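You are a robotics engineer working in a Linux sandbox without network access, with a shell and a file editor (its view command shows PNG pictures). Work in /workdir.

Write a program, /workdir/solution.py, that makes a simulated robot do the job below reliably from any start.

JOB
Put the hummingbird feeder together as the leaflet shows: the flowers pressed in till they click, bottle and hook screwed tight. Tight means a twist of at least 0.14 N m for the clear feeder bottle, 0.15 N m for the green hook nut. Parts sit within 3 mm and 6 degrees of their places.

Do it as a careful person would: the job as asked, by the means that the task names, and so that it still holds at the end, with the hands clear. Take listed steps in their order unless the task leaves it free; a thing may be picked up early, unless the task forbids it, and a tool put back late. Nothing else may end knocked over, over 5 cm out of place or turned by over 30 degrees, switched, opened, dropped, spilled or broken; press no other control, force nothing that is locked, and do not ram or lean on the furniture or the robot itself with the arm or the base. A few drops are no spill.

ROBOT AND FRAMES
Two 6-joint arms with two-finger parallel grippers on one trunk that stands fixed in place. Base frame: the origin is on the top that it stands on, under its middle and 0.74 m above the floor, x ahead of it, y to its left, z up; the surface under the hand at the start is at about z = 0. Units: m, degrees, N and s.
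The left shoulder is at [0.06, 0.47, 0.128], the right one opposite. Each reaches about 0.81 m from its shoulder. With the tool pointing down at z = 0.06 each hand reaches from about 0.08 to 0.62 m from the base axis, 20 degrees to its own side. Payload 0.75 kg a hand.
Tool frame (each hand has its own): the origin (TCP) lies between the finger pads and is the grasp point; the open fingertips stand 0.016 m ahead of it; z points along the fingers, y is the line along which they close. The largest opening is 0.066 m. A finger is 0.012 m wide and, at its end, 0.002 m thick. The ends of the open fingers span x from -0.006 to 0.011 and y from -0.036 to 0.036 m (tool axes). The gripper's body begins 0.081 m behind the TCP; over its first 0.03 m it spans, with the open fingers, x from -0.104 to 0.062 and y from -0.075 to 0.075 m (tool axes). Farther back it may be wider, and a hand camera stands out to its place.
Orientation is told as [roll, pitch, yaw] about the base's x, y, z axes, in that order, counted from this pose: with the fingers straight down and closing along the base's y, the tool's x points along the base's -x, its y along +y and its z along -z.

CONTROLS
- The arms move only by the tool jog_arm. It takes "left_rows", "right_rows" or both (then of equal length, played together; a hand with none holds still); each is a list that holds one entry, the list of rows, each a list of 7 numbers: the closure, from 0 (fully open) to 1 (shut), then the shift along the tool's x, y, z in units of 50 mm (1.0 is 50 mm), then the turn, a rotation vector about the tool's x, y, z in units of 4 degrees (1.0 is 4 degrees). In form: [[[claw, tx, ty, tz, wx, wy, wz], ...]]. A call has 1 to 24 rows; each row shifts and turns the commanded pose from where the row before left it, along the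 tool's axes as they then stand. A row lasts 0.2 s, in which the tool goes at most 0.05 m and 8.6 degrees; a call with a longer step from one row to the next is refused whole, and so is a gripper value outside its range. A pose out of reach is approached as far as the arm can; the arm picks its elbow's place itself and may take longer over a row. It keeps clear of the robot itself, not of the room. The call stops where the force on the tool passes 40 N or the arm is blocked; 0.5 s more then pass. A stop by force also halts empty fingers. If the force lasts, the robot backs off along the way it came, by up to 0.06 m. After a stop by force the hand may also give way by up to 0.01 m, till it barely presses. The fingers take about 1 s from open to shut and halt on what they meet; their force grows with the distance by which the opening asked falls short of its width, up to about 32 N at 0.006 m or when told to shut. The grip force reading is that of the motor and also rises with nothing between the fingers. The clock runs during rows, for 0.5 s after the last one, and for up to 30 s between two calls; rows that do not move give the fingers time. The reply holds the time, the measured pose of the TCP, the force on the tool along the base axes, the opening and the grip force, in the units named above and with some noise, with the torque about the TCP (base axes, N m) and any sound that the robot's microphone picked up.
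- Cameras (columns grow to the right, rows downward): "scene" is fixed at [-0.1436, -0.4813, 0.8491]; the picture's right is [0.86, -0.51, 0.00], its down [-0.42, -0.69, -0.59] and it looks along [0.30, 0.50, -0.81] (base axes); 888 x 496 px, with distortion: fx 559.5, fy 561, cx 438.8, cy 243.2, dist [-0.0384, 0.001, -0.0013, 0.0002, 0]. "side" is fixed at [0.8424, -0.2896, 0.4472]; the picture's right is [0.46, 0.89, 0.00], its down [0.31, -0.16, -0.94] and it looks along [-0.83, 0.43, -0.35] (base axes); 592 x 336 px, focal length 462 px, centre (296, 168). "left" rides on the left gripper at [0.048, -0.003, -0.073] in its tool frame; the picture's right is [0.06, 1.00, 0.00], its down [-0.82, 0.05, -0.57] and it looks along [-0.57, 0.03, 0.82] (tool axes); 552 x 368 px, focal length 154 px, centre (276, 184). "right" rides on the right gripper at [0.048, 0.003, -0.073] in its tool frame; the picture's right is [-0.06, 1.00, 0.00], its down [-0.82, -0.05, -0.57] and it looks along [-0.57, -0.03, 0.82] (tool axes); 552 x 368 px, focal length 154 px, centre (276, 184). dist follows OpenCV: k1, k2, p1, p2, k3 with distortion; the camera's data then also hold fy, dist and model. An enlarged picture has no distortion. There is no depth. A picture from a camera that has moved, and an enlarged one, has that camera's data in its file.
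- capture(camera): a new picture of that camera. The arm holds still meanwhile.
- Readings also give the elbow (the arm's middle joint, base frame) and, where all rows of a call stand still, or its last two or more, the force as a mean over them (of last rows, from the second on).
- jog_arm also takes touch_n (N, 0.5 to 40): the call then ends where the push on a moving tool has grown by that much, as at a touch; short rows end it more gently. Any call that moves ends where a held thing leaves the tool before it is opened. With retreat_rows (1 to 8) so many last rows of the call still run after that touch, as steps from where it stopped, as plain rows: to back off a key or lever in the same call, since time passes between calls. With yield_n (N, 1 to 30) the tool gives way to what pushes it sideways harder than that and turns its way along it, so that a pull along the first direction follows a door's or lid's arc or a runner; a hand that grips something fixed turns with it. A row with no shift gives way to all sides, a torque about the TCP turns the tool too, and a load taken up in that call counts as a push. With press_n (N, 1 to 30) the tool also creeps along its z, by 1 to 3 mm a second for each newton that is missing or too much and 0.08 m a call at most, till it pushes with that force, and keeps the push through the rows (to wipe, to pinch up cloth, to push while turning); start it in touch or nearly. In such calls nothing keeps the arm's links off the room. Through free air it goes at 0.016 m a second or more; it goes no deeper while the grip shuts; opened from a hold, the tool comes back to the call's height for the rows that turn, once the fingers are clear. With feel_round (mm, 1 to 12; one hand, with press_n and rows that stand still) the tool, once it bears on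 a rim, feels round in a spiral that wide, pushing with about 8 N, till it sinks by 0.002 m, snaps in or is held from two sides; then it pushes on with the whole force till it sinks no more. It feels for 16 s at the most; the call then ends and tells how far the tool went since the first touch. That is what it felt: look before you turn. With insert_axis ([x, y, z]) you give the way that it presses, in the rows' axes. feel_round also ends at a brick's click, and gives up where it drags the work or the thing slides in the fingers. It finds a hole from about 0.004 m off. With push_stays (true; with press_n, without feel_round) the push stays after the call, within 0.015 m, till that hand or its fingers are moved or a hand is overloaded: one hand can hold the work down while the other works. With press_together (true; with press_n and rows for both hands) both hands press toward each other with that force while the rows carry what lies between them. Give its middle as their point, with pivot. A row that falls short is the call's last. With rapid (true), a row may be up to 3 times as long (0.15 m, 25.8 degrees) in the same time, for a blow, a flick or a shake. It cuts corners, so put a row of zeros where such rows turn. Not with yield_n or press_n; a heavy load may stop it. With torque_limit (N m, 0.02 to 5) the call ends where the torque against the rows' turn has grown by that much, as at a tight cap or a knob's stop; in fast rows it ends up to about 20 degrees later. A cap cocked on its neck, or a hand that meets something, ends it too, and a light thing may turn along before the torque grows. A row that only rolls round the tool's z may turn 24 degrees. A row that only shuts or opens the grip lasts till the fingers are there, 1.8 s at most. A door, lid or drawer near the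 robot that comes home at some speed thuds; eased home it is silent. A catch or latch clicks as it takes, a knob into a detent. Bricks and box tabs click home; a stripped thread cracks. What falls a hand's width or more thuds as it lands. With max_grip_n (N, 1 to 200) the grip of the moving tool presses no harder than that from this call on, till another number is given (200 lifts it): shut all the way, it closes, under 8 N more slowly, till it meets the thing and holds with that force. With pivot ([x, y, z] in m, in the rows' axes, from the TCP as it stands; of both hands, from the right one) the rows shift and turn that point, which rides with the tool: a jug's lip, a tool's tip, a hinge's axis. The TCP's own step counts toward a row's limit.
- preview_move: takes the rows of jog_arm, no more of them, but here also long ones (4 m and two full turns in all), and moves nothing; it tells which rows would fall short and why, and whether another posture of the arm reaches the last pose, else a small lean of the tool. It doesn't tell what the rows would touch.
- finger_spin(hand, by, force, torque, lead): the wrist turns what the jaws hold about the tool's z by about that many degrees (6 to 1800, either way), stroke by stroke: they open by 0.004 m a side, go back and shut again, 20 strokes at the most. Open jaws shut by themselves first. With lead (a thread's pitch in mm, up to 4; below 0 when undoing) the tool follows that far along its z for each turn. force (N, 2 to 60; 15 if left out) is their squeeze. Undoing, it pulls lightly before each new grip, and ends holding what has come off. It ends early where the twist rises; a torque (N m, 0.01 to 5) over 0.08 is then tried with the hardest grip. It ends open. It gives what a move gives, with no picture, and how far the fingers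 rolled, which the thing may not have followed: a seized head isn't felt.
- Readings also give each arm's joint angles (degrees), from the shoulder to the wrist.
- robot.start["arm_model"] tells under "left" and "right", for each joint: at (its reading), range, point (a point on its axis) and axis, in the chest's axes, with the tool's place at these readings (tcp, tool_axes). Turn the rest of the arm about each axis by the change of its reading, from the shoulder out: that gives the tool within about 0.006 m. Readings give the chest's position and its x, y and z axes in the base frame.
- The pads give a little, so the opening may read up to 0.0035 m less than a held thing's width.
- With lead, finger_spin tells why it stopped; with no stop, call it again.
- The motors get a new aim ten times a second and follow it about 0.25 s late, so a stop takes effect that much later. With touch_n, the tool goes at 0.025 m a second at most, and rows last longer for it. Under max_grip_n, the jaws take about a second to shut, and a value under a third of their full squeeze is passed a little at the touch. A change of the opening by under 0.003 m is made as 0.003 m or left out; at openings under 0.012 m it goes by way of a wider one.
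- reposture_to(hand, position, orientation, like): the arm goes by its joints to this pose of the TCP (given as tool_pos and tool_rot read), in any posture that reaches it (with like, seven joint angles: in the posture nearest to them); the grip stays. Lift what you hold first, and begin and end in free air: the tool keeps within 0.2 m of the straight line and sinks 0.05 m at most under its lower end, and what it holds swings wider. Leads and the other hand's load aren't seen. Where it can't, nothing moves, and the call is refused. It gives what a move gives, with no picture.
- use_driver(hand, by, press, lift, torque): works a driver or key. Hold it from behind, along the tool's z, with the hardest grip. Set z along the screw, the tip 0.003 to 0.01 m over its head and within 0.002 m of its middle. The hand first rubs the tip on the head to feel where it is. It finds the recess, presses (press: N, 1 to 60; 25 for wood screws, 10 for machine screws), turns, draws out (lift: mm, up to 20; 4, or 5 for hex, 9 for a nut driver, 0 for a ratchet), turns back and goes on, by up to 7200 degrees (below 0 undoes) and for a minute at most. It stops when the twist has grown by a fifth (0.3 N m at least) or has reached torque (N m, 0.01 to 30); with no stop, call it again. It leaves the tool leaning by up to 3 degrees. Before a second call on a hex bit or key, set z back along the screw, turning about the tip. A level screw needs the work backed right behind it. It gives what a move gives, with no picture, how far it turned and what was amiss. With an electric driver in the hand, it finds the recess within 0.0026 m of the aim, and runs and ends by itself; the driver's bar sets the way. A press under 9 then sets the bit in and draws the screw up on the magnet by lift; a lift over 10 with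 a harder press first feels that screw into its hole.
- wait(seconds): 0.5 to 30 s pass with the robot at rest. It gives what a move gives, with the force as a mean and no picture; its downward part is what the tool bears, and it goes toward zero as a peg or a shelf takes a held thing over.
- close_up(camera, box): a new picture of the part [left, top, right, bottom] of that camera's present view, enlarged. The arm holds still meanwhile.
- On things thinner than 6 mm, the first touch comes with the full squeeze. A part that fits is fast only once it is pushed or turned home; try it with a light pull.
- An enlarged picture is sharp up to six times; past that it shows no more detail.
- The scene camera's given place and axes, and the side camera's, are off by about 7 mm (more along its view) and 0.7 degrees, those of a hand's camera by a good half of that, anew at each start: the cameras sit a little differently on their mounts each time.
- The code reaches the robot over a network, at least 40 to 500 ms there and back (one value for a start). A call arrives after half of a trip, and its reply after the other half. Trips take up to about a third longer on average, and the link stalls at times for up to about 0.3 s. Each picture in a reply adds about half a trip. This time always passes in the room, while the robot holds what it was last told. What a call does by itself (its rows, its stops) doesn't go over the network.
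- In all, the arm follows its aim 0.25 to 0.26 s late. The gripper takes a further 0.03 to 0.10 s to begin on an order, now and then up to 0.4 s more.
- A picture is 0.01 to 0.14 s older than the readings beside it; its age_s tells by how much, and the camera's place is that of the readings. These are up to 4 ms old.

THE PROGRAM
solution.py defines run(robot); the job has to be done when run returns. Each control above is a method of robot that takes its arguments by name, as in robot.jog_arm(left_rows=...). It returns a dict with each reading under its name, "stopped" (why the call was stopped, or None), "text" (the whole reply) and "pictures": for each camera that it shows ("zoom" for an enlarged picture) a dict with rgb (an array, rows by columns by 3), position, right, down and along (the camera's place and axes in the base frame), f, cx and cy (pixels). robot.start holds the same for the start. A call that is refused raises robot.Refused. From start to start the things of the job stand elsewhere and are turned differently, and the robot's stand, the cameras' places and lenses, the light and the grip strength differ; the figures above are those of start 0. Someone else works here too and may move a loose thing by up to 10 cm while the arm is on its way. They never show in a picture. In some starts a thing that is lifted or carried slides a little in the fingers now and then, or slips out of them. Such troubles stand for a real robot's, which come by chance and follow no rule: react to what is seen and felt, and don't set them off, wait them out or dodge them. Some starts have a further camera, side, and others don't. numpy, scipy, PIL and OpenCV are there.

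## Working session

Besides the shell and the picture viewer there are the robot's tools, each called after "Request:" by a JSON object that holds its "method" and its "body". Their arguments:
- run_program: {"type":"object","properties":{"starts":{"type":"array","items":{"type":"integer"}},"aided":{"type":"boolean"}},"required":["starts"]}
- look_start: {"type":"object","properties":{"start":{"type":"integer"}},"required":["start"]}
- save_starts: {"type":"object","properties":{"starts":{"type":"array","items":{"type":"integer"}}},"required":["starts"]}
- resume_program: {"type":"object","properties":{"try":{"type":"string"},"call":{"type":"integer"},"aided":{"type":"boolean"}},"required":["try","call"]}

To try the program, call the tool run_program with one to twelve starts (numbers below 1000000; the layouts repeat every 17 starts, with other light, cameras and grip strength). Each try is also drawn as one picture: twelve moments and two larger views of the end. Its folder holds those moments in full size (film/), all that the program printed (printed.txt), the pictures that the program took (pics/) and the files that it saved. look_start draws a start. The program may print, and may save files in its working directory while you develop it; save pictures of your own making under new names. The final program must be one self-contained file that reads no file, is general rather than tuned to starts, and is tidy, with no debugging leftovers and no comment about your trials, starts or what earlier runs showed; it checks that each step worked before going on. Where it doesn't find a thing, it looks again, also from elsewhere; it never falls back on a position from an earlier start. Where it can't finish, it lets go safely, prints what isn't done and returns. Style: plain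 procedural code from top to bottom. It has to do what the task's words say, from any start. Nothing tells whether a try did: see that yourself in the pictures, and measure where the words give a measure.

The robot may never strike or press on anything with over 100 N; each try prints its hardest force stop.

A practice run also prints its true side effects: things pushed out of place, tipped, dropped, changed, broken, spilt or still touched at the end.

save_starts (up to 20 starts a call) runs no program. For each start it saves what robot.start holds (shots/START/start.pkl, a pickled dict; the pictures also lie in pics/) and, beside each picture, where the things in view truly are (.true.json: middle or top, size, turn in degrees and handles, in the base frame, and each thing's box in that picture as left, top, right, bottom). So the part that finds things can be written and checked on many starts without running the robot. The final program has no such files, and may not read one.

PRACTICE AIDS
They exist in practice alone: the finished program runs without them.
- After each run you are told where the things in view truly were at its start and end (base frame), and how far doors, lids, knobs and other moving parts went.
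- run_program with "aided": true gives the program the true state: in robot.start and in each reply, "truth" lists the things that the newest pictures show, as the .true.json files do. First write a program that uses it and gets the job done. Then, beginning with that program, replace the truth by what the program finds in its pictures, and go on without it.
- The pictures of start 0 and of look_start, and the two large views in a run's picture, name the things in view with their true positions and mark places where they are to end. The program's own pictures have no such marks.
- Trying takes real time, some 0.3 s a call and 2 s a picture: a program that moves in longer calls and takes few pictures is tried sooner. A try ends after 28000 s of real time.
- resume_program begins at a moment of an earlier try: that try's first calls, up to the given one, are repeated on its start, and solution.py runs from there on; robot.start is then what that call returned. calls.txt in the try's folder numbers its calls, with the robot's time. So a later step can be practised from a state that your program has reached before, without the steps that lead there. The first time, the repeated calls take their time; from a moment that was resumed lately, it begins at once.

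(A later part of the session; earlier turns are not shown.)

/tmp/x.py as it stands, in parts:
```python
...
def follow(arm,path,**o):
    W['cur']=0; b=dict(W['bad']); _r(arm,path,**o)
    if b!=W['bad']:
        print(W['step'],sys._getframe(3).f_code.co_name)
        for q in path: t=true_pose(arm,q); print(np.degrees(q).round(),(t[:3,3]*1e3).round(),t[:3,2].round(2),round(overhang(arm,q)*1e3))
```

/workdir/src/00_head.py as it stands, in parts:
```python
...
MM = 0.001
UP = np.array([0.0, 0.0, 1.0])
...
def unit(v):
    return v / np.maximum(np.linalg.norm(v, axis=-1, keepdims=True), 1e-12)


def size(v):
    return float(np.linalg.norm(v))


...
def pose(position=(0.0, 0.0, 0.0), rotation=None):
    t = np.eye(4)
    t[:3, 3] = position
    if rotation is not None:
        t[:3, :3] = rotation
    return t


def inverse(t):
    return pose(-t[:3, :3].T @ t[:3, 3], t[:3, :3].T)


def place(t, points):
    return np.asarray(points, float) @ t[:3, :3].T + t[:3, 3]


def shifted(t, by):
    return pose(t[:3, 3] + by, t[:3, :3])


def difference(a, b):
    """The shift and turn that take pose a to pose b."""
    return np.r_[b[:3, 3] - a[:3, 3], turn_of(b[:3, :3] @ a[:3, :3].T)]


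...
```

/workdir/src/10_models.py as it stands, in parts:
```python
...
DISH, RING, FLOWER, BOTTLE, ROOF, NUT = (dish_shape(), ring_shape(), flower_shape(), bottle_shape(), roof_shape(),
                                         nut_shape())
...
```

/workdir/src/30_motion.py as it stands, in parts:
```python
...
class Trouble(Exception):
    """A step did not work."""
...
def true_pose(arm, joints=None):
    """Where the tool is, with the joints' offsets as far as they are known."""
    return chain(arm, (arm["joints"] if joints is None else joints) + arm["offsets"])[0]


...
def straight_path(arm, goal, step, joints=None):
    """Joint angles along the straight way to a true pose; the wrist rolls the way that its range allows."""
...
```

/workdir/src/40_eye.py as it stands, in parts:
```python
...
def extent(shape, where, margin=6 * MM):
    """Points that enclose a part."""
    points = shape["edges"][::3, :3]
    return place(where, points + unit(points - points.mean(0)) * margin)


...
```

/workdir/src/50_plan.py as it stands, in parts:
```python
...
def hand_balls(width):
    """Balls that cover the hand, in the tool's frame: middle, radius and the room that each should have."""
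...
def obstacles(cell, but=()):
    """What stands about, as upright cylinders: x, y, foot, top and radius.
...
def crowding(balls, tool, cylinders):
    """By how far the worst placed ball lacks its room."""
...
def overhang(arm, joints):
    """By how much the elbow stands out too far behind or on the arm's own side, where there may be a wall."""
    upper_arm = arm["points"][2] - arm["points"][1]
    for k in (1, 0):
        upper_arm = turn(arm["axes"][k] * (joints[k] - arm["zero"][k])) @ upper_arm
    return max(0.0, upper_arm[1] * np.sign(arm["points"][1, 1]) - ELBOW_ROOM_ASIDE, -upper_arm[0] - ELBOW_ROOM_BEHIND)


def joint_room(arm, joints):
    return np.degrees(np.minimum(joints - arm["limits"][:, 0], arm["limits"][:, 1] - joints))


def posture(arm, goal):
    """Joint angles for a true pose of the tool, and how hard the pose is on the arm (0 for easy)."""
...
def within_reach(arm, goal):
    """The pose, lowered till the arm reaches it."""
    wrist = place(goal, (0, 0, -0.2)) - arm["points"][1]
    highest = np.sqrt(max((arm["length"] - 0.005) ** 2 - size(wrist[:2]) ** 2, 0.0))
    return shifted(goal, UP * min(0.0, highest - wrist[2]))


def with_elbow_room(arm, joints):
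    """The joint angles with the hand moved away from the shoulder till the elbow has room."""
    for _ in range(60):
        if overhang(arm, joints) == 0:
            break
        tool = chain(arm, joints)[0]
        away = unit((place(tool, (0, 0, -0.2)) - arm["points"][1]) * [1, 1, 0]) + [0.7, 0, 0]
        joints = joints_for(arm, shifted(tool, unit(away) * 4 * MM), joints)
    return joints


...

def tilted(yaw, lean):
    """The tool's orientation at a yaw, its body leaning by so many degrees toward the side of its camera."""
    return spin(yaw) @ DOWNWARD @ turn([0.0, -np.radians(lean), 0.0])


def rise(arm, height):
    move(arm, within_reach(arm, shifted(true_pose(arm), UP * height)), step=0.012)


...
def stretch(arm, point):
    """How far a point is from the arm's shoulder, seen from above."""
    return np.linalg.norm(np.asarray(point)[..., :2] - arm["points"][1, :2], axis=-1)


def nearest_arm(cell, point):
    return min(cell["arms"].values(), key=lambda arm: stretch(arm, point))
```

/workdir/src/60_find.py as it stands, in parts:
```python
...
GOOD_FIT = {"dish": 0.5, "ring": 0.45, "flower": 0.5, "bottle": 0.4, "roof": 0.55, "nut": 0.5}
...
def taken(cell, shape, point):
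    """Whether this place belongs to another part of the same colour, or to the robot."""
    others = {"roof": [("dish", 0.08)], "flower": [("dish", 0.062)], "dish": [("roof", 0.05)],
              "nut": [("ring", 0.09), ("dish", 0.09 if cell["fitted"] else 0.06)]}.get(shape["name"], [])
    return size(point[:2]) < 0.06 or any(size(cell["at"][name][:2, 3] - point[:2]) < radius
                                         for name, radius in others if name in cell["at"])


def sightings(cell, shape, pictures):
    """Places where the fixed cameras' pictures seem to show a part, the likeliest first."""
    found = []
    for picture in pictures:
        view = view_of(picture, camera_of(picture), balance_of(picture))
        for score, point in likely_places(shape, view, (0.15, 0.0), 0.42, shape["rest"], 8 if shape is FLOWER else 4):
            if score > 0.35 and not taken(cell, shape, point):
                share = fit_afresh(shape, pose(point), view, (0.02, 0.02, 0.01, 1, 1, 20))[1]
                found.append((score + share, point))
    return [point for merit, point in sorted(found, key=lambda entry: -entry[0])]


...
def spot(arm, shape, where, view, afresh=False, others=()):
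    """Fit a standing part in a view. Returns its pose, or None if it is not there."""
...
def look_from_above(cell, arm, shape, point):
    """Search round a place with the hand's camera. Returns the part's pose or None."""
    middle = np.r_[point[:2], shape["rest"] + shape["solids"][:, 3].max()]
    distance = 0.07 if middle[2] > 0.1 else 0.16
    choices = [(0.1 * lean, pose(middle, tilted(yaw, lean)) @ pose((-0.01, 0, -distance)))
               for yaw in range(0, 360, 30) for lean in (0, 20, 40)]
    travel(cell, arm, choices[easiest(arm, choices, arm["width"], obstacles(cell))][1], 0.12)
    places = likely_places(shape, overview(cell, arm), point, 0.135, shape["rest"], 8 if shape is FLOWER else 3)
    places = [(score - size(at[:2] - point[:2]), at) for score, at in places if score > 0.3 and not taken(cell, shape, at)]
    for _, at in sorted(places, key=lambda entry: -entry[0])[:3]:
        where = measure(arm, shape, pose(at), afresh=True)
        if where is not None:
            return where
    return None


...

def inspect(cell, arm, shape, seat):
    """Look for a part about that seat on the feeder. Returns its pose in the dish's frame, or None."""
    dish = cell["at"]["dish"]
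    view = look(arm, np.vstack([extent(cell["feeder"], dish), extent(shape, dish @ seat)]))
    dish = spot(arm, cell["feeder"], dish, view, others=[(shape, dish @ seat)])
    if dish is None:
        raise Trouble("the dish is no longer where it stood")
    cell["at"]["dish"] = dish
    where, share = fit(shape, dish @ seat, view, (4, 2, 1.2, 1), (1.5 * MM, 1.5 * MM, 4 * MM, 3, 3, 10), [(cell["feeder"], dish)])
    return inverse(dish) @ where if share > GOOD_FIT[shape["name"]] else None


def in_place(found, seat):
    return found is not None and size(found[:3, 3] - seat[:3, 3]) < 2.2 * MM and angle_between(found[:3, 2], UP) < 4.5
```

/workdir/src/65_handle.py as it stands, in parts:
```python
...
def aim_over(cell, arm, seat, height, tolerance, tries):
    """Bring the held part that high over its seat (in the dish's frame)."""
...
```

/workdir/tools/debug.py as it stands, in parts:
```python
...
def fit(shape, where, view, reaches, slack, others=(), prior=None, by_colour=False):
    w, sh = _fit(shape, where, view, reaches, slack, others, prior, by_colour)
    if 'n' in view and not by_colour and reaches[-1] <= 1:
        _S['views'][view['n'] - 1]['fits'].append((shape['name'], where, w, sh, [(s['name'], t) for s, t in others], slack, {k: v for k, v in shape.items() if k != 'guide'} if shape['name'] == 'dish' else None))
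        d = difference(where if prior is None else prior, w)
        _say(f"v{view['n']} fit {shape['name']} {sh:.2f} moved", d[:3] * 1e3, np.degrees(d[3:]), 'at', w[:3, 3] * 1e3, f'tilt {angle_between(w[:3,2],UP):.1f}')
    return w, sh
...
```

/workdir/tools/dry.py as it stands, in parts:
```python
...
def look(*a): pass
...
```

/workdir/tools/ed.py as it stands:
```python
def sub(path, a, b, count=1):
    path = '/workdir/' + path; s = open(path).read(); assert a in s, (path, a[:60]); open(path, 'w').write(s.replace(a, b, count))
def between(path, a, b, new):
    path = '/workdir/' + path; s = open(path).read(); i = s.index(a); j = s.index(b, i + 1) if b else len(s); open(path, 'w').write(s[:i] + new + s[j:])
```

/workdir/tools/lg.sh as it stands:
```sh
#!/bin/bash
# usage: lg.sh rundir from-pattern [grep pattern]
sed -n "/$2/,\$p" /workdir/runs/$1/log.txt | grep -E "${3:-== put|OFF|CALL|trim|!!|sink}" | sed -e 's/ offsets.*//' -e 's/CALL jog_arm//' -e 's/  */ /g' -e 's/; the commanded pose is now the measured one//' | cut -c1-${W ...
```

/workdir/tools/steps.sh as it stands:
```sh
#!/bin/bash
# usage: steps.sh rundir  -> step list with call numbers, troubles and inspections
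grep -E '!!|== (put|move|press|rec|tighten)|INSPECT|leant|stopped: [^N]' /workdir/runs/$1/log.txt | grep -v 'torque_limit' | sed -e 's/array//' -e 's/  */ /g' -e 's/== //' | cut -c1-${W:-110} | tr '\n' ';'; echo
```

Request:
{"method": "run_program", "body": {"starts": [2,3,4,5,13,15], "aided": true}}

```text
start 2: the program ran to its end; ended at 939 s after 688 calls; force stops 0; side effects: none; picture: runs/019_start2/film.png
truly, at the start (base frame, m): red feeder dish middle [0.147, 0.049, 0.02], turned -66.0 degrees; green perch ring middle [0.046, 0.259, 0.006], turned -74.0 degrees; red feeder roof middle [0.239, 0.283, 0.017], turned -106.0 degrees; yellow feeder flower middle [0.005, -0.187, 0.019], turned -89.0 degrees; yellow feeder flower middle [0.005, -0.247, 0.019], turned -89.0 degrees; yellow feeder flower middle [0.065, -0.186, 0.019], turned -89.0 degrees; yellow feeder flower middle [0.065, -0.246, 0.019], turned -89.0 degrees; clear feeder bottle middle [0.036, -0.316, 0.086], turned -89.0 degrees; green hook nut middle [0.133, -0.066, 0.026], turned -118.0 degrees; leaflet middle [0.455, 0.188, 0.133], turned -85.0 degrees; drying board middle [0.035, -0.251, 0.009], turned -89.0 degrees
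truly, at the end (base frame, m): red feeder dish middle [0.166, -0.016, 0.02], turned -73.0 degrees; green perch ring middle [0.167, -0.016, 0.012], turned -68.0 degrees; red feeder roof middle [0.167, -0.016, 0.159], turned -117.0 degrees; yellow feeder flower middle [0.132, 0.001, 0.036], turned -116.0 degrees; yellow feeder flower middle [0.184, 0.018, 0.036], turned -115.0 degrees; yellow feeder flower middle [0.148, -0.052, 0.036], turned -129.0 degrees; yellow feeder flower middle [0.201, -0.035, 0.036], turned -100.0 degrees; clear feeder bottle middle [0.166, -0.016, 0.108], turned -133.0 degrees; green hook nut middle [0.166, -0.017, 0.202], turned 79.0 degrees; leaflet middle [0.455, 0.188, 0.133], turned -85.0 degrees; drying board middle [0.035, -0.251, 0.009], turned -89.0 degrees
Trouble: the dish is no longer where it stood.
calls 688 views 164 clock 938.8

start 3: the program ran to its end; ended at 474 s after 382 calls; force stops 0; side effects: feeder bottle is still touched; picture: runs/019_start3/film.png
truly, at the start (base frame, m): red feeder dish middle [0.161, 0.043, 0.02], turned -57.0 degrees; green perch ring middle [0.073, 0.274, 0.006], turned -90.0 degrees; red feeder roof middle [0.266, 0.251, 0.017], turned -89.0 degrees; yellow feeder flower middle [0.008, -0.168, 0.019], turned -84.0 degrees; yellow feeder flower middle [0.014, -0.228, 0.019], turned -84.0 degrees; yellow feeder flower middle [0.068, -0.162, 0.019], turned -84.0 degrees; yellow feeder flower middle [0.074, -0.222, 0.019], turned -84.0 degrees; clear feeder bottle middle [0.051, -0.293, 0.086], turned -84.0 degrees; green hook nut middle [0.196, -0.111, 0.026], turned -83.0 degrees; leaflet middle [0.471, 0.346, 0.133], turned -86.0 degrees; drying board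 middle [0.045, -0.229, 0.009], turned -84.0 degrees
truly, at the end (base frame, m): red feeder dish middle [0.165, 0.081, 0.02], turned -49.0 degrees; green perch ring middle [0.164, 0.08, 0.012], turned 41.0 degrees; red feeder roof middle [0.266, 0.251, 0.017], turned -89.0 degrees; yellow feeder flower middle [0.203, 0.077, 0.036], turned -121.0 degrees; yellow feeder flower middle [0.162, 0.041, 0.036], turned -92.0 degrees; yellow feeder flower middle [0.168, 0.119, 0.036], turned -91.0 degrees; yellow feeder flower middle [0.126, 0.083, 0.036], turned -77.0 degrees; clear feeder bottle middle [0.257, -0.424, 0.243], turned 70.0 degrees; green hook nut middle [0.211, -0.148, 0.026], turned -88.0 degrees; leaflet middle [0.471, 0.346, 0.133], turned -86.0 degrees; drying board middle [0.046, -0.23, 0.009], turned -84.0 degrees
Trouble: the dish is no longer where it stood.
Trouble: the dish is no longer where it stood.
Trouble: the dish is no longer where it stood.
Not done: g
calls 382 views 113 clock 473.8

start 4: the program ran to its end; ended at 937 s after 535 calls; force stops 0; side effects: none; picture: runs/019_start4/film.png
truly, at the start (base frame, m): red feeder dish middle [0.154, 0.058, 0.02], turned -67.0 degrees; green perch ring middle [0.066, 0.266, 0.006], turned -82.0 degrees; red feeder roof middle [0.25, 0.218, 0.017], turned -97.0 degrees; yellow feeder flower middle [0.017, -0.204, 0.019], turned -65.0 degrees; yellow feeder flower middle [0.042, -0.258, 0.019], turned -65.0 degrees; yellow feeder flower middle [0.071, -0.178, 0.019], turned -65.0 degrees; yellow feeder flower middle [0.097, -0.232, 0.019], turned -65.0 degrees; clear feeder bottle middle [0.099, -0.308, 0.086], turned -65.0 degrees; green hook nut middle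 [0.074, -0.107, 0.026], turned -109.0 degrees; leaflet middle [0.48, 0.265, 0.133], turned -84.0 degrees; drying board middle [0.071, -0.249, 0.009], turned -65.0 degrees
truly, at the end (base frame, m): red feeder dish middle [0.157, 0.024, 0.02], turned -67.0 degrees; green perch ring middle [0.157, 0.024, 0.012], turned -71.0 degrees; red feeder roof middle [0.157, 0.024, 0.159], turned -97.0 degrees; yellow feeder flower middle [0.193, 0.008, 0.036], turned -109.0 degrees; yellow feeder flower middle [0.142, -0.013, 0.036], turned -79.0 degrees; yellow feeder flower middle [0.172, 0.059, 0.036], turned -80.0 degrees; yellow feeder flower middle [0.121, 0.038, 0.036], turned -79.0 degrees; clear feeder bottle middle [0.157, 0.024, 0.108], turned -80.0 degrees; green hook nut middle [0.157, 0.023, 0.202], turned 27.0 degrees; leaflet middle [0.48, 0.265, 0.133], turned -84.0 degrees; drying board middle [0.071, -0.252, 0.009], turned -65.0 degrees
calls 535 views 135 clock 936.9

start 5: the program ran to its end; ended at 821 s after 522 calls; force stops 0; side effects: none; picture: runs/019_start5/film.png
truly, at the start (base frame, m): red feeder dish middle [0.154, 0.009, 0.02], turned -93.0 degrees; green perch ring middle [0.023, 0.268, 0.006], turned -70.0 degrees; red feeder roof middle [0.224, 0.245, 0.017], turned -94.0 degrees; yellow feeder flower middle [0.074, -0.207, 0.019], turned -87.0 degrees; yellow feeder flower middle [0.077, -0.267, 0.019], turned -87.0 degrees; yellow feeder flower middle [0.134, -0.204, 0.019], turned -87.0 degrees; yellow feeder flower middle [0.137, -0.264, 0.019], turned -87.0 degrees; clear feeder bottle middle [0.111, -0.334, 0.086], turned -87.0 degrees; green hook nut middle [0.287, -0.027, 0.026], turned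 -115.0 degrees; leaflet middle [0.44, 0.179, 0.133], turned -95.0 degrees; drying board middle [0.107, -0.27, 0.009], turned -87.0 degrees
truly, at the end (base frame, m): red feeder dish middle [0.152, 0.004, 0.02], turned -103.0 degrees; green perch ring middle [0.152, 0.005, 0.012], turned -103.0 degrees; red feeder roof middle [0.152, 0.004, 0.159], turned -88.0 degrees; yellow feeder flower middle [0.172, -0.029, 0.036], turned -114.0 degrees; yellow feeder flower middle [0.185, 0.024, 0.036], turned -100.0 degrees; yellow feeder flower middle [0.119, -0.017, 0.036], turned -85.0 degrees; yellow feeder flower middle [0.131, 0.036, 0.036], turned -85.0 degrees; clear feeder bottle middle [0.152, 0.004, 0.108], turned -92.0 degrees; green hook nut middle [0.152, 0.004, 0.202], turned -105.0 degrees; leaflet middle [0.44, 0.179, 0.133], turned -95.0 degrees; drying board middle [0.11, -0.269, 0.009], turned -88.0 degrees
calls 522 views 131 clock 821.0

start 13: the program ran to its end; ended at 29 s after 14 calls; force stops 0; side effects: none; picture: runs/019_start13/film.png
truly, at the start (base frame, m): red feeder dish middle [0.166, 0.007, 0.02], turned -78.0 degrees; green perch ring middle [0.039, 0.28, 0.006], turned -73.0 degrees; red feeder roof middle [0.22, 0.24, 0.017], turned -90.0 degrees; yellow feeder flower middle [0.045, -0.174, 0.019], turned -111.0 degrees; yellow feeder flower middle [0.023, -0.229, 0.019], turned -111.0 degrees; yellow feeder flower middle [0.101, -0.195, 0.019], turned -111.0 degrees; yellow feeder flower middle [0.079, -0.251, 0.019], turned -111.0 degrees; clear feeder bottle middle [0.026, -0.305, 0.086], turned -111.0 degrees; green hook nut middle [0.213, -0.095, 0.026], turned -86.0 degrees; leaflet middle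 [0.396, 0.167, 0.133], turned -91.0 degrees; drying board middle [0.05, -0.244, 0.009], turned -111.0 degrees
truly, at the end (base frame, m): red feeder dish middle [0.166, 0.007, 0.02], turned -78.0 degrees; green perch ring middle [0.039, 0.28, 0.006], turned -73.0 degrees; red feeder roof middle [0.22, 0.24, 0.017], turned -90.0 degrees; yellow feeder flower middle [0.045, -0.174, 0.019], turned -111.0 degrees; yellow feeder flower middle [0.023, -0.229, 0.019], turned -111.0 degrees; yellow feeder flower middle [0.101, -0.195, 0.019], turned -111.0 degrees; yellow feeder flower middle [0.079, -0.251, 0.019], turned -111.0 degrees; clear feeder bottle middle [0.026, -0.305, 0.086], turned -111.0 degrees; green hook nut middle [0.213, -0.095, 0.026], turned -86.0 degrees; leaflet middle [0.396, 0.167, 0.133], turned -91.0 degrees; drying board middle [0.05, -0.244, 0.009], turned -111.0 degrees
Trouble: the right arm was stopped on its way.
^^^^^^^^^^^^^^^^^^^^^^^^^^^^^^^^^^^^^^^^^^^^^^^^^^^^^^^^^^^^
  File "solution.py", line 669, in move
    follow(arm, straight_path(arm, goal, step), **options)
    ~~~~~~^^^^^^^^^^^^^^^^^^^^^^^^^^^^^^^^^^^^^^^^^^^^^^^^
  File "solution.py", line 1748, in follow
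    q, p = arm['joints'], arm['play']; _S['aims'] = None; r = _follow(arm, path, **o)
                                                              ~~~~~~~^^^^^^^^^^^^^^^^
  File "solution.py", line 575, in follow
    raise Trouble(f"the {arm['hand']} arm was stopped on its way")
<run_path>.Trouble: the right arm was stopped on its way

calls 14 views 2 clock 28.8

start 15: the program ran to its end; ended at 850 s after 623 calls; force stops 0; side effects: none; picture: runs/019_start15/film.png
truly, at the start (base frame, m): red feeder dish middle [0.142, 0.049, 0.02], turned -101.0 degrees; green perch ring middle [0.032, 0.241, 0.006], turned -72.0 degrees; red feeder roof middle [0.234, 0.206, 0.017], turned -95.0 degrees; yellow feeder flower middle [0.05, -0.174, 0.019], turned -83.0 degrees; yellow feeder flower middle [0.057, -0.234, 0.019], turned -83.0 degrees; yellow feeder flower middle [0.109, -0.167, 0.019], turned -83.0 degrees; yellow feeder flower middle [0.116, -0.227, 0.019], turned -83.0 degrees; clear feeder bottle middle [0.094, -0.299, 0.086], turned -83.0 degrees; green hook nut middle [0.247, -0.156, 0.026], turned -109.0 degrees; leaflet middle [0.466, 0.207, 0.133], turned -86.0 degrees; drying board middle [0.087, -0.235, 0.009], turned -83.0 degrees
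truly, at the end (base frame, m): red feeder dish middle [0.132, 0.02, 0.02], turned -120.0 degrees; green perch ring middle [0.133, 0.02, 0.012], turned -30.0 degrees; red feeder roof middle [0.132, 0.019, 0.159], turned -90.0 degrees; yellow feeder flower middle [0.142, -0.019, 0.036], turned -102.0 degrees; yellow feeder flower middle [0.094, 0.01, 0.036], turned -178.0 degrees; yellow feeder flower middle [0.17, 0.029, 0.036], turned -102.0 degrees; yellow feeder flower middle [0.122, 0.056, 0.036], turned -88.0 degrees; clear feeder bottle middle [0.132, 0.02, 0.108], turned -105.0 degrees; green hook nut middle [0.132, 0.019, 0.202], turned 60.0 degrees; leaflet middle [0.466, 0.207, 0.133], turned -86.0 degrees; drying board middle [0.086, -0.237, 0.009], turned -82.0 degrees
Trouble: the roof is no longer where it stood.
calls 623 views 150 clock 850.3
```

```bash
cd /workdir; grep -v TRUTH runs/019_start13/log.txt | cut -c1-330 | head -8; python3 - <<'EOF'
import pickle,numpy as np
np.set_printoptions(precision=1,suppress=True,linewidth=200)
F=pickle.load(open(f'runs/019_start13/follow.pkl','rb'))
for f in F[:8]: print(f['call'],f['by'],f['hand'],np.degrees(f['q']),np.degrees(f['q']+f['asked']))
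EOF
for s in 2 3 15; do W=60 tools/steps.sh 019_start$s | sed -e 's/INSPECT[^;]*;//g' -e 's/\[[0-9]* [0-9]*s\] \[/[/g'; done; grep 'TRUTH red' runs/019_start2/log.txt runs/019_start3/log.txt runs/019_start15/log.txt | cut -c10-100
```

```text
[3 3s] mount right True [ 0.  -1.1  1.8]
[7 8s] mount left True [-3.4 -1.5 -3.2]
[10 8s] == find  bottle
[10 8s] == look_from_above  right bottle
[11 26s]   CALL jog_arm {} stopped: stopped in row 18 (right hand): the arm was blocked (forearm on something outside); the commanded pose is now the measured one F [-1.7, 4.0, -1.3] M [0.05, -0.01, 0.04] w 0.0661 | the right forearm leant on something, up to 45 N / hardest press of base, trunk or arm so far: 45 N / stops so far
[11 26s] !! TROUBLE in look_from_above the right arm was stopped on its way
[11 26s] !! TROUBLE in find the right arm was stopped on its way
[11 26s] == recover 
1 move right [ 37.4  -5.9  85.8  -0.1 100.8  37.1] [ 37.4  -5.4  82.4  -0.1 103.7  37.1]
2 travel right [ 37.3  -5.1  82.8   0.  103.4  37.1] [ 15.2 -23.9 103.7  -0.  100.2  -4.8]
5 move left [ 56.1  40.4  30.8  -0.1 109.9  55.7] [ 56.1  42.1  26.1  -0.1 112.9  55.7]
6 travel left [ 56.1  42.9  24.7  -0.1 113.6  55.7] [ 15.3 -23.9 103.7  -0.  100.2  -4.7]
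[19 23s] move_feeder ;[23 31s] move_nut ;[40 51s] put_down right;[54 72s] !! TROUBLE in take the dish is no longer where it s;[54 72s] !! TROUBLE in move_feeder the dish is no longer whe;[54 72s] recover ;[57 77s] move_feeder ;[60 78s] move_nut ;[88 110s] put_down right;[95 120s] put_ring ;[143 179s] put_flower ;[200 252s] put_flower ;[240 297s] put_flower ;[272 332s] put_flower ;[306 371s] put_bottle ;[433 551s] tighten right;[446 570s] put_roof ;[502 643s] put_nut ;[668 907s] tighten right;[686 933s] 
[20 25s] move_feeder ;[37 48s] put_down left;[44 58s] move_nut ;[65 84s] put_down right;[72 95s] put_ring ;[109 143s] put_flower ;[173 222s] put_flower ;[248 309s] put_flower ;[294 361s] put_flower ;[350 423s] put_bottle ;[370 450s] !! TROUBLE in carry_over the dish is no longer wh;[370 450s] !! TROUBLE in put_bottle the dish is no longer wh;[370 450s] recover ;[372 454s] put_bottle ;[374 456s] !! TROUBLE in carry_over the dish is no longer wh;[374 456s] !! TROUBLE in put_bottle the dish is no longer wh;[374 456s] recover ;[376 461s] put_bottle ;[378 463s] !! TROUBLE in carry_over the dish is no longer wh;[378 463s] !! TROUBLE in put_bottle the dish is no longer wh;[378 463s] recover ;
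[20 24s] move_feeder ;[43 54s] put_down left;[50 63s] put_ring ;[89 105s] put_flower ;[141 169s] put_flower ;[187 217s] put_flower ;[224 259s] put_flower ;[273 312s] put_bottle ;[356 444s] tighten right;[371 466s] put_roof ;[389 492s] !! TROUBLE in take the roof is no longer where it;[389 492s] !! TROUBLE in put_roof the roof is no longer wher;[389 492s] recover ;[392 496s] put_roof ;[443 554s] put_nut ;[604 820s] tighten right;[621 845s] 
start2/log.txt:[1 1s]    TRUTH red feeder dish [147.  49.  20.] yaw -66.0 tilt 0
start2/log.txt:[1 1s]    TRUTH red feeder roof [239. 283.  17.] yaw -106.0 tilt 0
start2/log.txt:[53 72s]    TRUTH red feeder dish [170.  -6.  20.] yaw -66.0 tilt 0
start2/log.txt:[55 74s]    TRUTH red feeder dish [173. -14.  20.] yaw -66.0 tilt 0
start2/log.txt:[304 370s]    TRUTH red feeder dish [169. -19.  20.] yaw -65.0 tilt 0
start2/log.txt:[482 617s]    TRUTH red feeder roof [241. 283.  40.] yaw -107.0 tilt 1
start2/log.txt:[484 620s]    TRUTH red feeder roof [277. -24. 206.] yaw -103.0 tilt 1
start2/log.txt:[487 623s]    TRUTH red feeder roof [163. -21. 212.] yaw -104.0 tilt 0
start2/log.txt:[488 624s]    TRUTH red feeder roof [166. -19. 192.] yaw -103.0 tilt 0
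start2/log.txt:[489 627s]    TRUTH red feeder roof [166. -18. 186.] yaw -103.0 tilt 1
start2/log.txt:[494 634s]    TRUTH red feeder roof [165. -19. 163.] yaw -104.0 tilt 2
start2/log.txt:[633 829s]    TRUTH red feeder dish [164. -15.  20.] yaw -66.0 tilt 0
start2/log.txt:[633 829s]    TRUTH red feeder roof [164. -14. 159.] yaw -105.0 tilt 0
start3/log.txt:[1 1s]    TRUTH red feeder dish [161.  43.  20.] yaw -57.0 tilt 0
start3/log.txt:[1 1s]    TRUTH red feeder roof [266. 251.  17.] yaw -89.0 tilt 0
start3/log.txt:[36 48s]    TRUTH red feeder dish [160.  47.  40.] yaw -57.0 tilt 1
start3/log.txt:[38 50s]    TRUTH red feeder dish [151.  22.  29.] yaw -60.0 tilt 1
start3/log.txt:[40 52s]    TRUTH red feeder dish [151.  23.  21.] yaw -57.0 tilt 1
start3/log.txt:[369 450s]    TRUTH red feeder dish [165.  80.  20.] yaw -49.0 tilt 0
start15/log.txt:[1 1s]    TRUTH red feeder dish [142.  49.  20.] yaw -101.0 tilt 0
start15/log.txt:[1 1s]    TRUTH red feeder roof [234. 206.  17.] yaw -95.0 tilt 0
start15/log.txt:[42 54s]    TRUTH red feeder dish [143.  50.  41.] yaw -101.0 tilt 0
start15/log.txt:[44 56s]    TRUTH red feeder dish [140.  28.  30.] yaw -105.0 tilt 0
start15/log.txt:[46 57s]    TRUTH red feeder dish [140.  30.  22.] yaw -105.0 tilt 1
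start15/log.txt:[256 294s]    TRUTH red feeder dish [138.  24.  20.] yaw -105.0 tilt 0
start15/log.txt:[388 492s]    TRUTH red feeder roof [171. 196.  17.] yaw -96.0 tilt 0
start15/log.txt:[427 531s]    TRUTH red feeder roof [172. 196.  39.] yaw -96.0 tilt 0
start15/log.txt:[429 535s]    TRUTH red feeder roof [245.  21. 206.] yaw -70.0 tilt 1
start15/log.txt:[432 537s]    TRUTH red feeder roof [134.  21. 212.] yaw -70.0 tilt 1
start15/log.txt:[433 539s]    TRUTH red feeder roof [138.  21. 195.] yaw -69.0 tilt 0
start15/log.txt:[434 540s]    TRUTH red feeder roof [136.  22. 187.] yaw -69.0 tilt 1
start15/log.txt:[437 545s]    TRUTH red feeder roof [136.  19. 180.] yaw -70.0 tilt 1
start15/log.txt:[438 547s]    TRUTH red feeder roof [136.  20. 165.] yaw -70.0 tilt 1
start15/log.txt:[441 552s]    TRUTH red feeder roof [136.  20. 159.] yaw -70.0 tilt 0
start15/log.txt:[582 778s]    TRUTH red feeder dish [136.  16.  20.] yaw -110.0 tilt 0
start15/log.txt:[593 803s]    TRUTH red feeder dish [135.  22.  20.] yaw -112.0 tilt 0
```

```bash
cd /workdir && ls runs/019_start13/pics | tr '\n' ' '; cat > /tmp/s.py <<'EOF'
exec(open('tools/dev.py').read())
from PIL import Image
def pic(p):
    d=json.load(open(p+'.json')); d['rgb']=np.array(Image.open(p+'.png').convert('RGB')); return d
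P=[pic(f[:-4]) for f in sorted(glob.glob('runs/019_start13/pics/01[01]_s*.png'))]
cell={'at':{}, 'fitted':[]}
for sh in (DISH,RING,ROOF,FLOWER,NUT,BOTTLE):
    r=sightings(cell,sh,P); print(sh['name'],[(p[:2]*1e3).round() for p in r[:5]])
    if r: cell['at'][sh['name']]=pose(r[0])
EOF
python3 /tmp/s.py; tail -12 runs/019_start13/log.txt | cut -c1-200 | grep -v '^ '; grep -E 'CALL' runs/019_start13/log.txt | cut -c1-200; W=110 tools/lg.sh 019_start15 put_nut 'OFF|==|ROLL [0-9]|trim' | cut -c1-75 | head -70
```

```text
000_left.json 000_left.png 000_right.json 000_right.png 000_scene.json 000_scene.png 000_side.json 000_side.png 003_zoom.json 003_zoom.png 004_right.json 004_right.png 008_zoom.json 008_zoom.png 009_left.json 009_left.png 010_scene.json 010_scene.png 011_side.json 011_side.png dish [array([146., -12.]), array([166.,  20.]), array([202., 260.]), array([182., 196.]), array([126.,  64.])]
ring [array([ 42., 284.]), array([ 26., 256.])]
roof [array([194., 208.]), array([218., 248.])]
flower [array([  30., -220.]), array([  54., -168.]), array([  10., -240.]), array([  30., -188.]), array([  86., -236.])]
nut [array([ 194., -112.]), array([222., -92.]), array([-34., 232.])]
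bottle [array([  18., -316.]), array([ -14., -332.]), array([  18., -256.]), array([  -2., -216.]), array([538.,  72.])]
<run_path>.Trouble: the right arm was stopped on its way

[11 26s]   CALL jog_arm {} stopped: stopped in row 18 (right hand): the arm was blocked (forearm on something outside); the commanded pose is now the measured one F [-1.7, 4.0, -1.3] M [0.05, -0.01, 0
[14 29s]   CALL jog_arm {} stopped: stopped in row 4 (right hand): the arm was blocked; the commanded pose is now the measured one F [-0.3, 0.2, 1.1] M [0.07, 0.05, 0.03] w 0.0661 | the right forearm 
[443 554s] == put_nut 
[443 554s] == find nut
[444 558s] == look_from_above right nut
[447 561s] == take right nut
[451 566s] trim True 0 [ 1.3 0.4 -1.7] -> [ 1.3 0.4 -1.7]
[453 568s] trim True 0 [-0. 0.9 1.1] -> [-0. 0.9 1.1]
[455 569s] trim True 1 [-0.3 0.3 -2.8] -> [-0.1 0.5 -0.7]
[460 573s] == carry_over right
[463 583s] OFF [-8.3 1.5 22.1] rel tilt 0.9
[465 586s] trim True 1 [-1.4 -0. 0.5] -> [-0.3 0.5 0.4]
[466 586s] OFF [-0.6 -0.7 14.8] rel tilt 0.9
[467 588s] trim True 1 [0.6 0.7 0.4] -> [-0.4 0.4 1.3]
[468 588s] OFF [-0.7 -0.7 13.8] rel tilt 0.8
[475 596s] trim False 7 [0.7 0.7 1.4] -> [ 2.1 -1.1 -3. ]
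[476 596s] OFF [-3. 0.7 18.4] rel tilt 0.4
[486 617s] trim False 7 [ 0.7 -0.2 1.2] -> [-11.8 4.7 3.2]
[487 617s] OFF [11.3 -4.8 11.8] rel tilt 1.3
[491 621s] OFF [11.6 -4.8 11.2] rel tilt 1.6
[502 645s] trim False 7 [-0.9 -0.7 4.4] -> [-0.5 -0.5 1.2]
[503 645s] OFF [-0. 0.6 14.1] rel tilt 0.3
[507 650s] OFF [ 0. 1.8 10.6] rel tilt 0.2
[514 659s] trim True 6 [-0.8 -1.9 -0.8] -> [-0.3 0.3 0.7]
[515 659s] OFF [-0.5 -1.3 14.4] rel tilt 0.7
[518 663s] trim True 3 [0.5 1.3 0.8] -> [-0.3 0.1 -0.4]
[519 663s] OFF [-0.5 -0.6 14.9] rel tilt 0.2
[522 667s] OFF [-0.6 -2. 11.7] rel tilt 0.4
[527 675s] trim True 4 [-0.1 2.5 -1.3] -> [-0. -0.2 -0.3]
[528 675s] OFF [-0.6 0.3 15.1] rel tilt 0.3
[533 681s] OFF [-0.5 1.6 12.5] rel tilt 0.5
[541 692s] trim True 6 [-0.7 2.2 -2.5] -> [ 0.1 -0.3 -0.6]
[542 692s] OFF [-1.2 -0.2 15.8] rel tilt 0.3
[545 696s] trim True 3 [ 1.2 0.2 -0.6] -> [ 0.2 -0.3 0.4]
[546 696s] OFF [-1.1 -0.2 14.8] rel tilt 0.2
[551 702s] trim True 5 [1.1 0.2 0.4] -> [ 0. -0.5 0. ]
[552 702s] OFF [-0.9 0.2 15.1] rel tilt 0.3
[553 704s] trim True 1 [ 0.9 -0.2 0.1] -> [-0. 0. -0.]
[554 704s] OFF [-1.1 -0.5 15. ] rel tilt 0.5
[557 707s] OFF [ 0. -0.3 7.8] rel tilt 1.4
[559 710s] == screw_nut right
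[561 719s] sink:ROLL 130/130 went 0.1 0.2 -1.2 tilt 0.2 F -1 -5 10 Mz 0.01 
[562 724s] sink:ROLL 130/130 went -0.4 0.3 -1.2 tilt 0.2 F -0 -0 10 Mz 0.01
[563 728s] sink:ROLL 84/84 went 0.2 0.4 -0.5 tilt 0.1 F 0 -1 8 Mz 0.03 | pl
[565 730s] OFF [-0. 0. 3.4] rel tilt 0.3
[565 730s] == regrip right
[568 738s] trim True 0 [-0.1 0. 0.3] -> [-0.1 0. 0.3]
[571 747s] sink:ROLL 130/130 went -0.3 -0.2 -0.9 tilt 0.1 F 1 2 9 Mz 0.03 |
[572 752s] sink:ROLL 130/130 went 1.7 -0.9 -1.0 tilt 0.3 F -0 -4 9 Mz 0.00 
[573 756s] sink:ROLL 75/76 went -1.6 0.0 -0.5 tilt 0.2 F 0 1 11 Mz 0.05 | p
[575 758s] OFF [-0.1 0.2 1.8] rel tilt 0.2
[575 758s] == regrip right
[579 767s] trim True 2 [-1.1 -0.2 1.9] -> [0.7 0.5 1.4]
[582 778s] sink:ROLL 130/130 went 0.9 -0.1 -1.3 tilt 0.3 F 1 1 8 Mz 0.03 | 
[585 787s] sink:ROLL 130/130 went 2.5 -2.4 -1.1 tilt 0.5 F 0 -4 11 Mz 0.00 
[586 790s] sink:ROLL 75/75 went -3.2 0.4 -0.5 tilt 0.1 F -0 -3 11 Mz -0.02 
[588 793s] OFF [0. 0.1 0.1] rel tilt 0.1
[588 793s] == regrip right
[591 800s] trim True 1 [-0.8 2.2 0.2] -> [-1.1 0.6 -0.9]
[595 809s] sink:ROLL 130/87 STOP went -0.4 -0.5 -1.0 tilt 0.3 F -0 3 4 Mz -
[597 810s] OFF [-0.3 0.4 -0.6] rel tilt 0.2
[597 810s] == regrip right
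[600 815s] sink:ROLL 79/78 went -0.7 1.2 -1.4 tilt 0.1 F 0 1 1 Mz 0.00 | pl
[603 818s] trim True 2 [-0.6 1.3 -0.6] -> [ 0.2 -0.1 1.5]
[604 820s] == tighten right
[608 826s] sink:ROLL 4/3 went -0.0 -0.1 -0.0 tilt 0.1 F 0 1 22 Mz 0.12 | pl
[609 827s] sink:ROLL 4/4 went 0.1 0.0 0.0 tilt 0.2 F 1 2 24 Mz 0.21 | play 
[610 829s] sink:ROLL 2/2 went -0.0 -0.1 -0.1 tilt 0.1 F 0 -2 19 Mz 0.20 | p
[612 832s] sink:ROLL 2/2 went -0.2 -0.3 -0.0 tilt 0.1 F -0 -2 25 Mz 0.14 | 
[613 833s] sink:ROLL 4/3 went 0.1 0.2 -0.1 tilt 0.1 F 1 2 31 Mz 0.20 | play
[615 836s] sink:ROLL 2/2 went 0.1 -0.0 -0.1 tilt 0.1 F 1 -3 23 Mz 0.23 | pl
[617 839s] sink:ROLL 2/1 went 0.3 0.3 -0.2 tilt 0.2 F 0 -3 28 Mz 0.30 | pla
```

View /workdir/runs/019_start13/film.png

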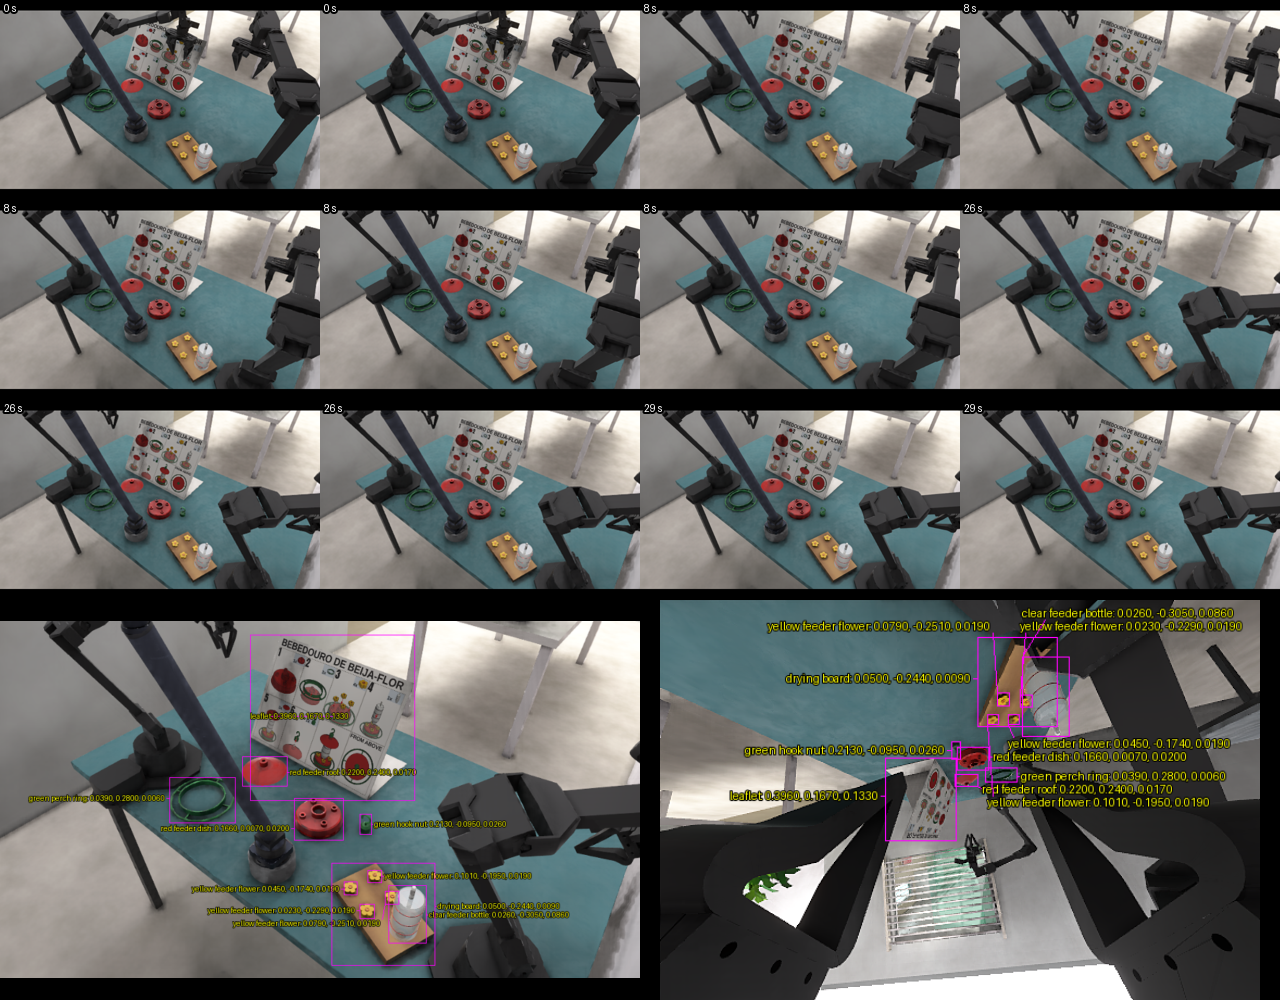

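```bash
cd /workdir
python3 - <<'EOF'
exec(open('tools/ed.py').read())
between('src/50_plan.py','def with_elbow_room(','def tilted(','''def raised(arm, tool, height):
    """The pose lifted as far toward that height as the arm reaches, and moved out till the elbow has room."""
    away = unit(unit((place(tool, (0, 0, -0.2)) - arm["points"][1]) * [1, 1, 0]) + [0.5, 0, 0])
    for distance in np.arange(0, 0.16, 0.01):
        lifted = within_reach(arm, shifted(tool, UP * height + away * distance))
        if overhang(arm, posture(arm, lifted)[0]) == 0:
            break
    return lifted if lifted[2, 3] > tool[2, 3] else tool


def route(arm, stops, by_joints):
    """Joint angles along the way through these poses: slowly and straight to the first and to the last."""
    path = [arm["joints"]]
    for k, stop in enumerate(stops):
        across = 0 < k < len(stops) - 1
        if across and by_joints:
            change = posture(arm, stop)[0] - path[-1]
            count = int(np.degrees(max(np.abs(change[:3]).max() / 3.5, np.abs(change).max() / 6.5))) + 1
            path += [path[-1] + change * (n + 1) / count for n in range(count)]
        elif size(difference(true_pose(arm, path[-1]), stop)) > 2 * MM:
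            path += straight_path(arm, stop, 0.035 if across else 0.02, path[-1])
    return path


def risk_of(arm, path, balls, cylinders):
    """By how much the hand, the elbow or a joint lacks room at the worst point of a path."""
    tools = [true_pose(arm, joints) for joints in path]
    crowded = [crowding(balls, tool, cylinders) for tool in tools]
    elbow = [overhang(arm, joints) for joints in path]
    limits = [max(0.0, 1 - joint_room(arm, joints).min()) * 2 * MM for joints in path]
    leaps = np.abs(np.diff(path, axis=0)).max(initial=0.0)
    return max([max(lack) - max(lack[0], lack[-1]) for lack in (crowded, elbow, limits)] + [0.2 * (leaps - 0.25)])


def travel(cell, arm, goal, floor):
    """Go up, across and down to a pose in free air, with the hand and its load at least floor above the top."""
    balls, cylinders, best = hand_balls(arm["width"]), obstacles(cell), (np.inf, None)
    if arm["held"]:
        load = place(arm["held"][1], arm["held"][0]["edges"][::7, :3])
        balls = np.vstack([balls, np.c_[load, np.zeros(len(load)), np.full(len(load), 0.012)]])
    balls[:, 4] += 0.008
    for detour, extra in [(d, e) for d in (0.0, 0.07, 0.14) for e in (0.0, 0.03, 0.06, 0.1, 0.14, 0.18)]:
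        first, last = [raised(arm, tool, floor + extra - (place(tool, balls[:, :3])[:, 2] - balls[:, 3]).min())
                       for tool in (true_pose(arm), goal)]
        between = within_reach(arm, pose((first[:3, 3] + last[:3, 3]) / 2 + [detour, 0, 0], first[:3, :3]))
        for by_joints in (False, True):
            path = route(arm, [first] + [between] * (detour > 0) + [last, goal], by_joints)
            risk = risk_of(arm, path, balls, cylinders)
            if risk < best[0] - MM:
                best = (risk, path)
        if best[0] < MM:
            break
    if best[0] > 0.025:
        raise Trouble(f"the {arm['hand']} arm has no free way")
    if len(best[1]) > 1:
        follow(arm, best[1][1:])


''')
sub('src/50_plan.py','''def nearest_arm(cell, point):
    return min(cell["arms"].values(), key=lambda arm: stretch(arm, point))
''','''def nearest_arm(cell, point):
    """The arm nearest to a point; one with an empty hand, if there is one."""
    return min(cell["arms"].values(), key=lambda arm: stretch(arm, point) + bool(arm["held"]))


def holder(cell, name):
    return next((arm for arm in cell["arms"].values() if arm["held"] and arm["held"][0]["name"] == name), None)
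''')

f='src/60_find.py'
sub(f,'''    choices = [(0.1 * lean, pose(middle, tilted(yaw, lean)) @ pose((-0.01, 0, -distance)))
               for yaw in range(0, 360, 30) for lean in (0, 20, 40)]
''','''    leans, sides = ((0,), (-0.12, 0.12)) if arm["held"] else ((0, 20, 40), (0.0, -0.09, 0.09))
    choices = [(0.1 * lean + 40 * abs(aside), pose(middle, tilted(yaw, lean)) @ pose((-0.01, aside, -distance)))
               for yaw in range(0, 360, 30) for lean in leans for aside in sides]
''')
sub(f,'''            if score > 0.35 and not taken(cell, shape, point):''','''            if score > 0.35 and not taken(cell, shape, point) and stretch(nearest_arm(cell, point), point) < 0.66:''')
sub(f,'''    return size(point[:2]) < 0.06 or any(size(cell["at"][name][:2, 3] - point[:2]) < radius
                                         for name, radius in others if name in cell["at"])''','''    return (size(point[:2]) < 0.06 or any(stretch(arm, point) < 0.1 for arm in cell["arms"].values())
            or any(size(cell["at"][name][:2, 3] - point[:2]) < radius for name, radius in others if name in cell["at"]))''')
between(f,'def inspect(','def in_place(','''def inspect(cell, arm, shape, seat):
    """Look for a part about that seat on the feeder, and again from a bit higher. Returns its pose in the dish's frame."""
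    for attempt in range(3):
        if attempt:
            rise(arm, 0.015)
        dish = cell["at"]["dish"]
        view = look(arm, np.vstack([extent(cell["feeder"], dish), extent(shape, dish @ seat)]))
        dish = spot(arm, cell["feeder"], dish, view, others=[(shape, dish @ seat)])
        if dish is not None:
            cell["at"]["dish"] = dish
            slack = (1.5 * MM, 1.5 * MM, 4 * MM, 3, 3, 10)
            where, share = fit(shape, dish @ seat, view, (4, 2, 1.2, 1), slack, [(cell["feeder"], dish)])
            if share > GOOD_FIT[shape["name"]]:
                return inverse(dish) @ where
    if dish is None:
        raise Trouble("the dish is no longer where it stood")
    return None


''')
EOF
sed -n '/^def take/,/^def let_go/p' src/65_handle.py | head -5
```

```text
def take(cell, arm, shape, holds, grip=None):
    """Grip a standing part with the easiest of these (cost, tool in the part's frame) holds, and lift it."""
    name = shape["name"]
    opening, width, above = grip or GRIPS[name]
    choices = [(cost, upright(cell["at"][name]) @ hold) for cost, hold in holds]
```

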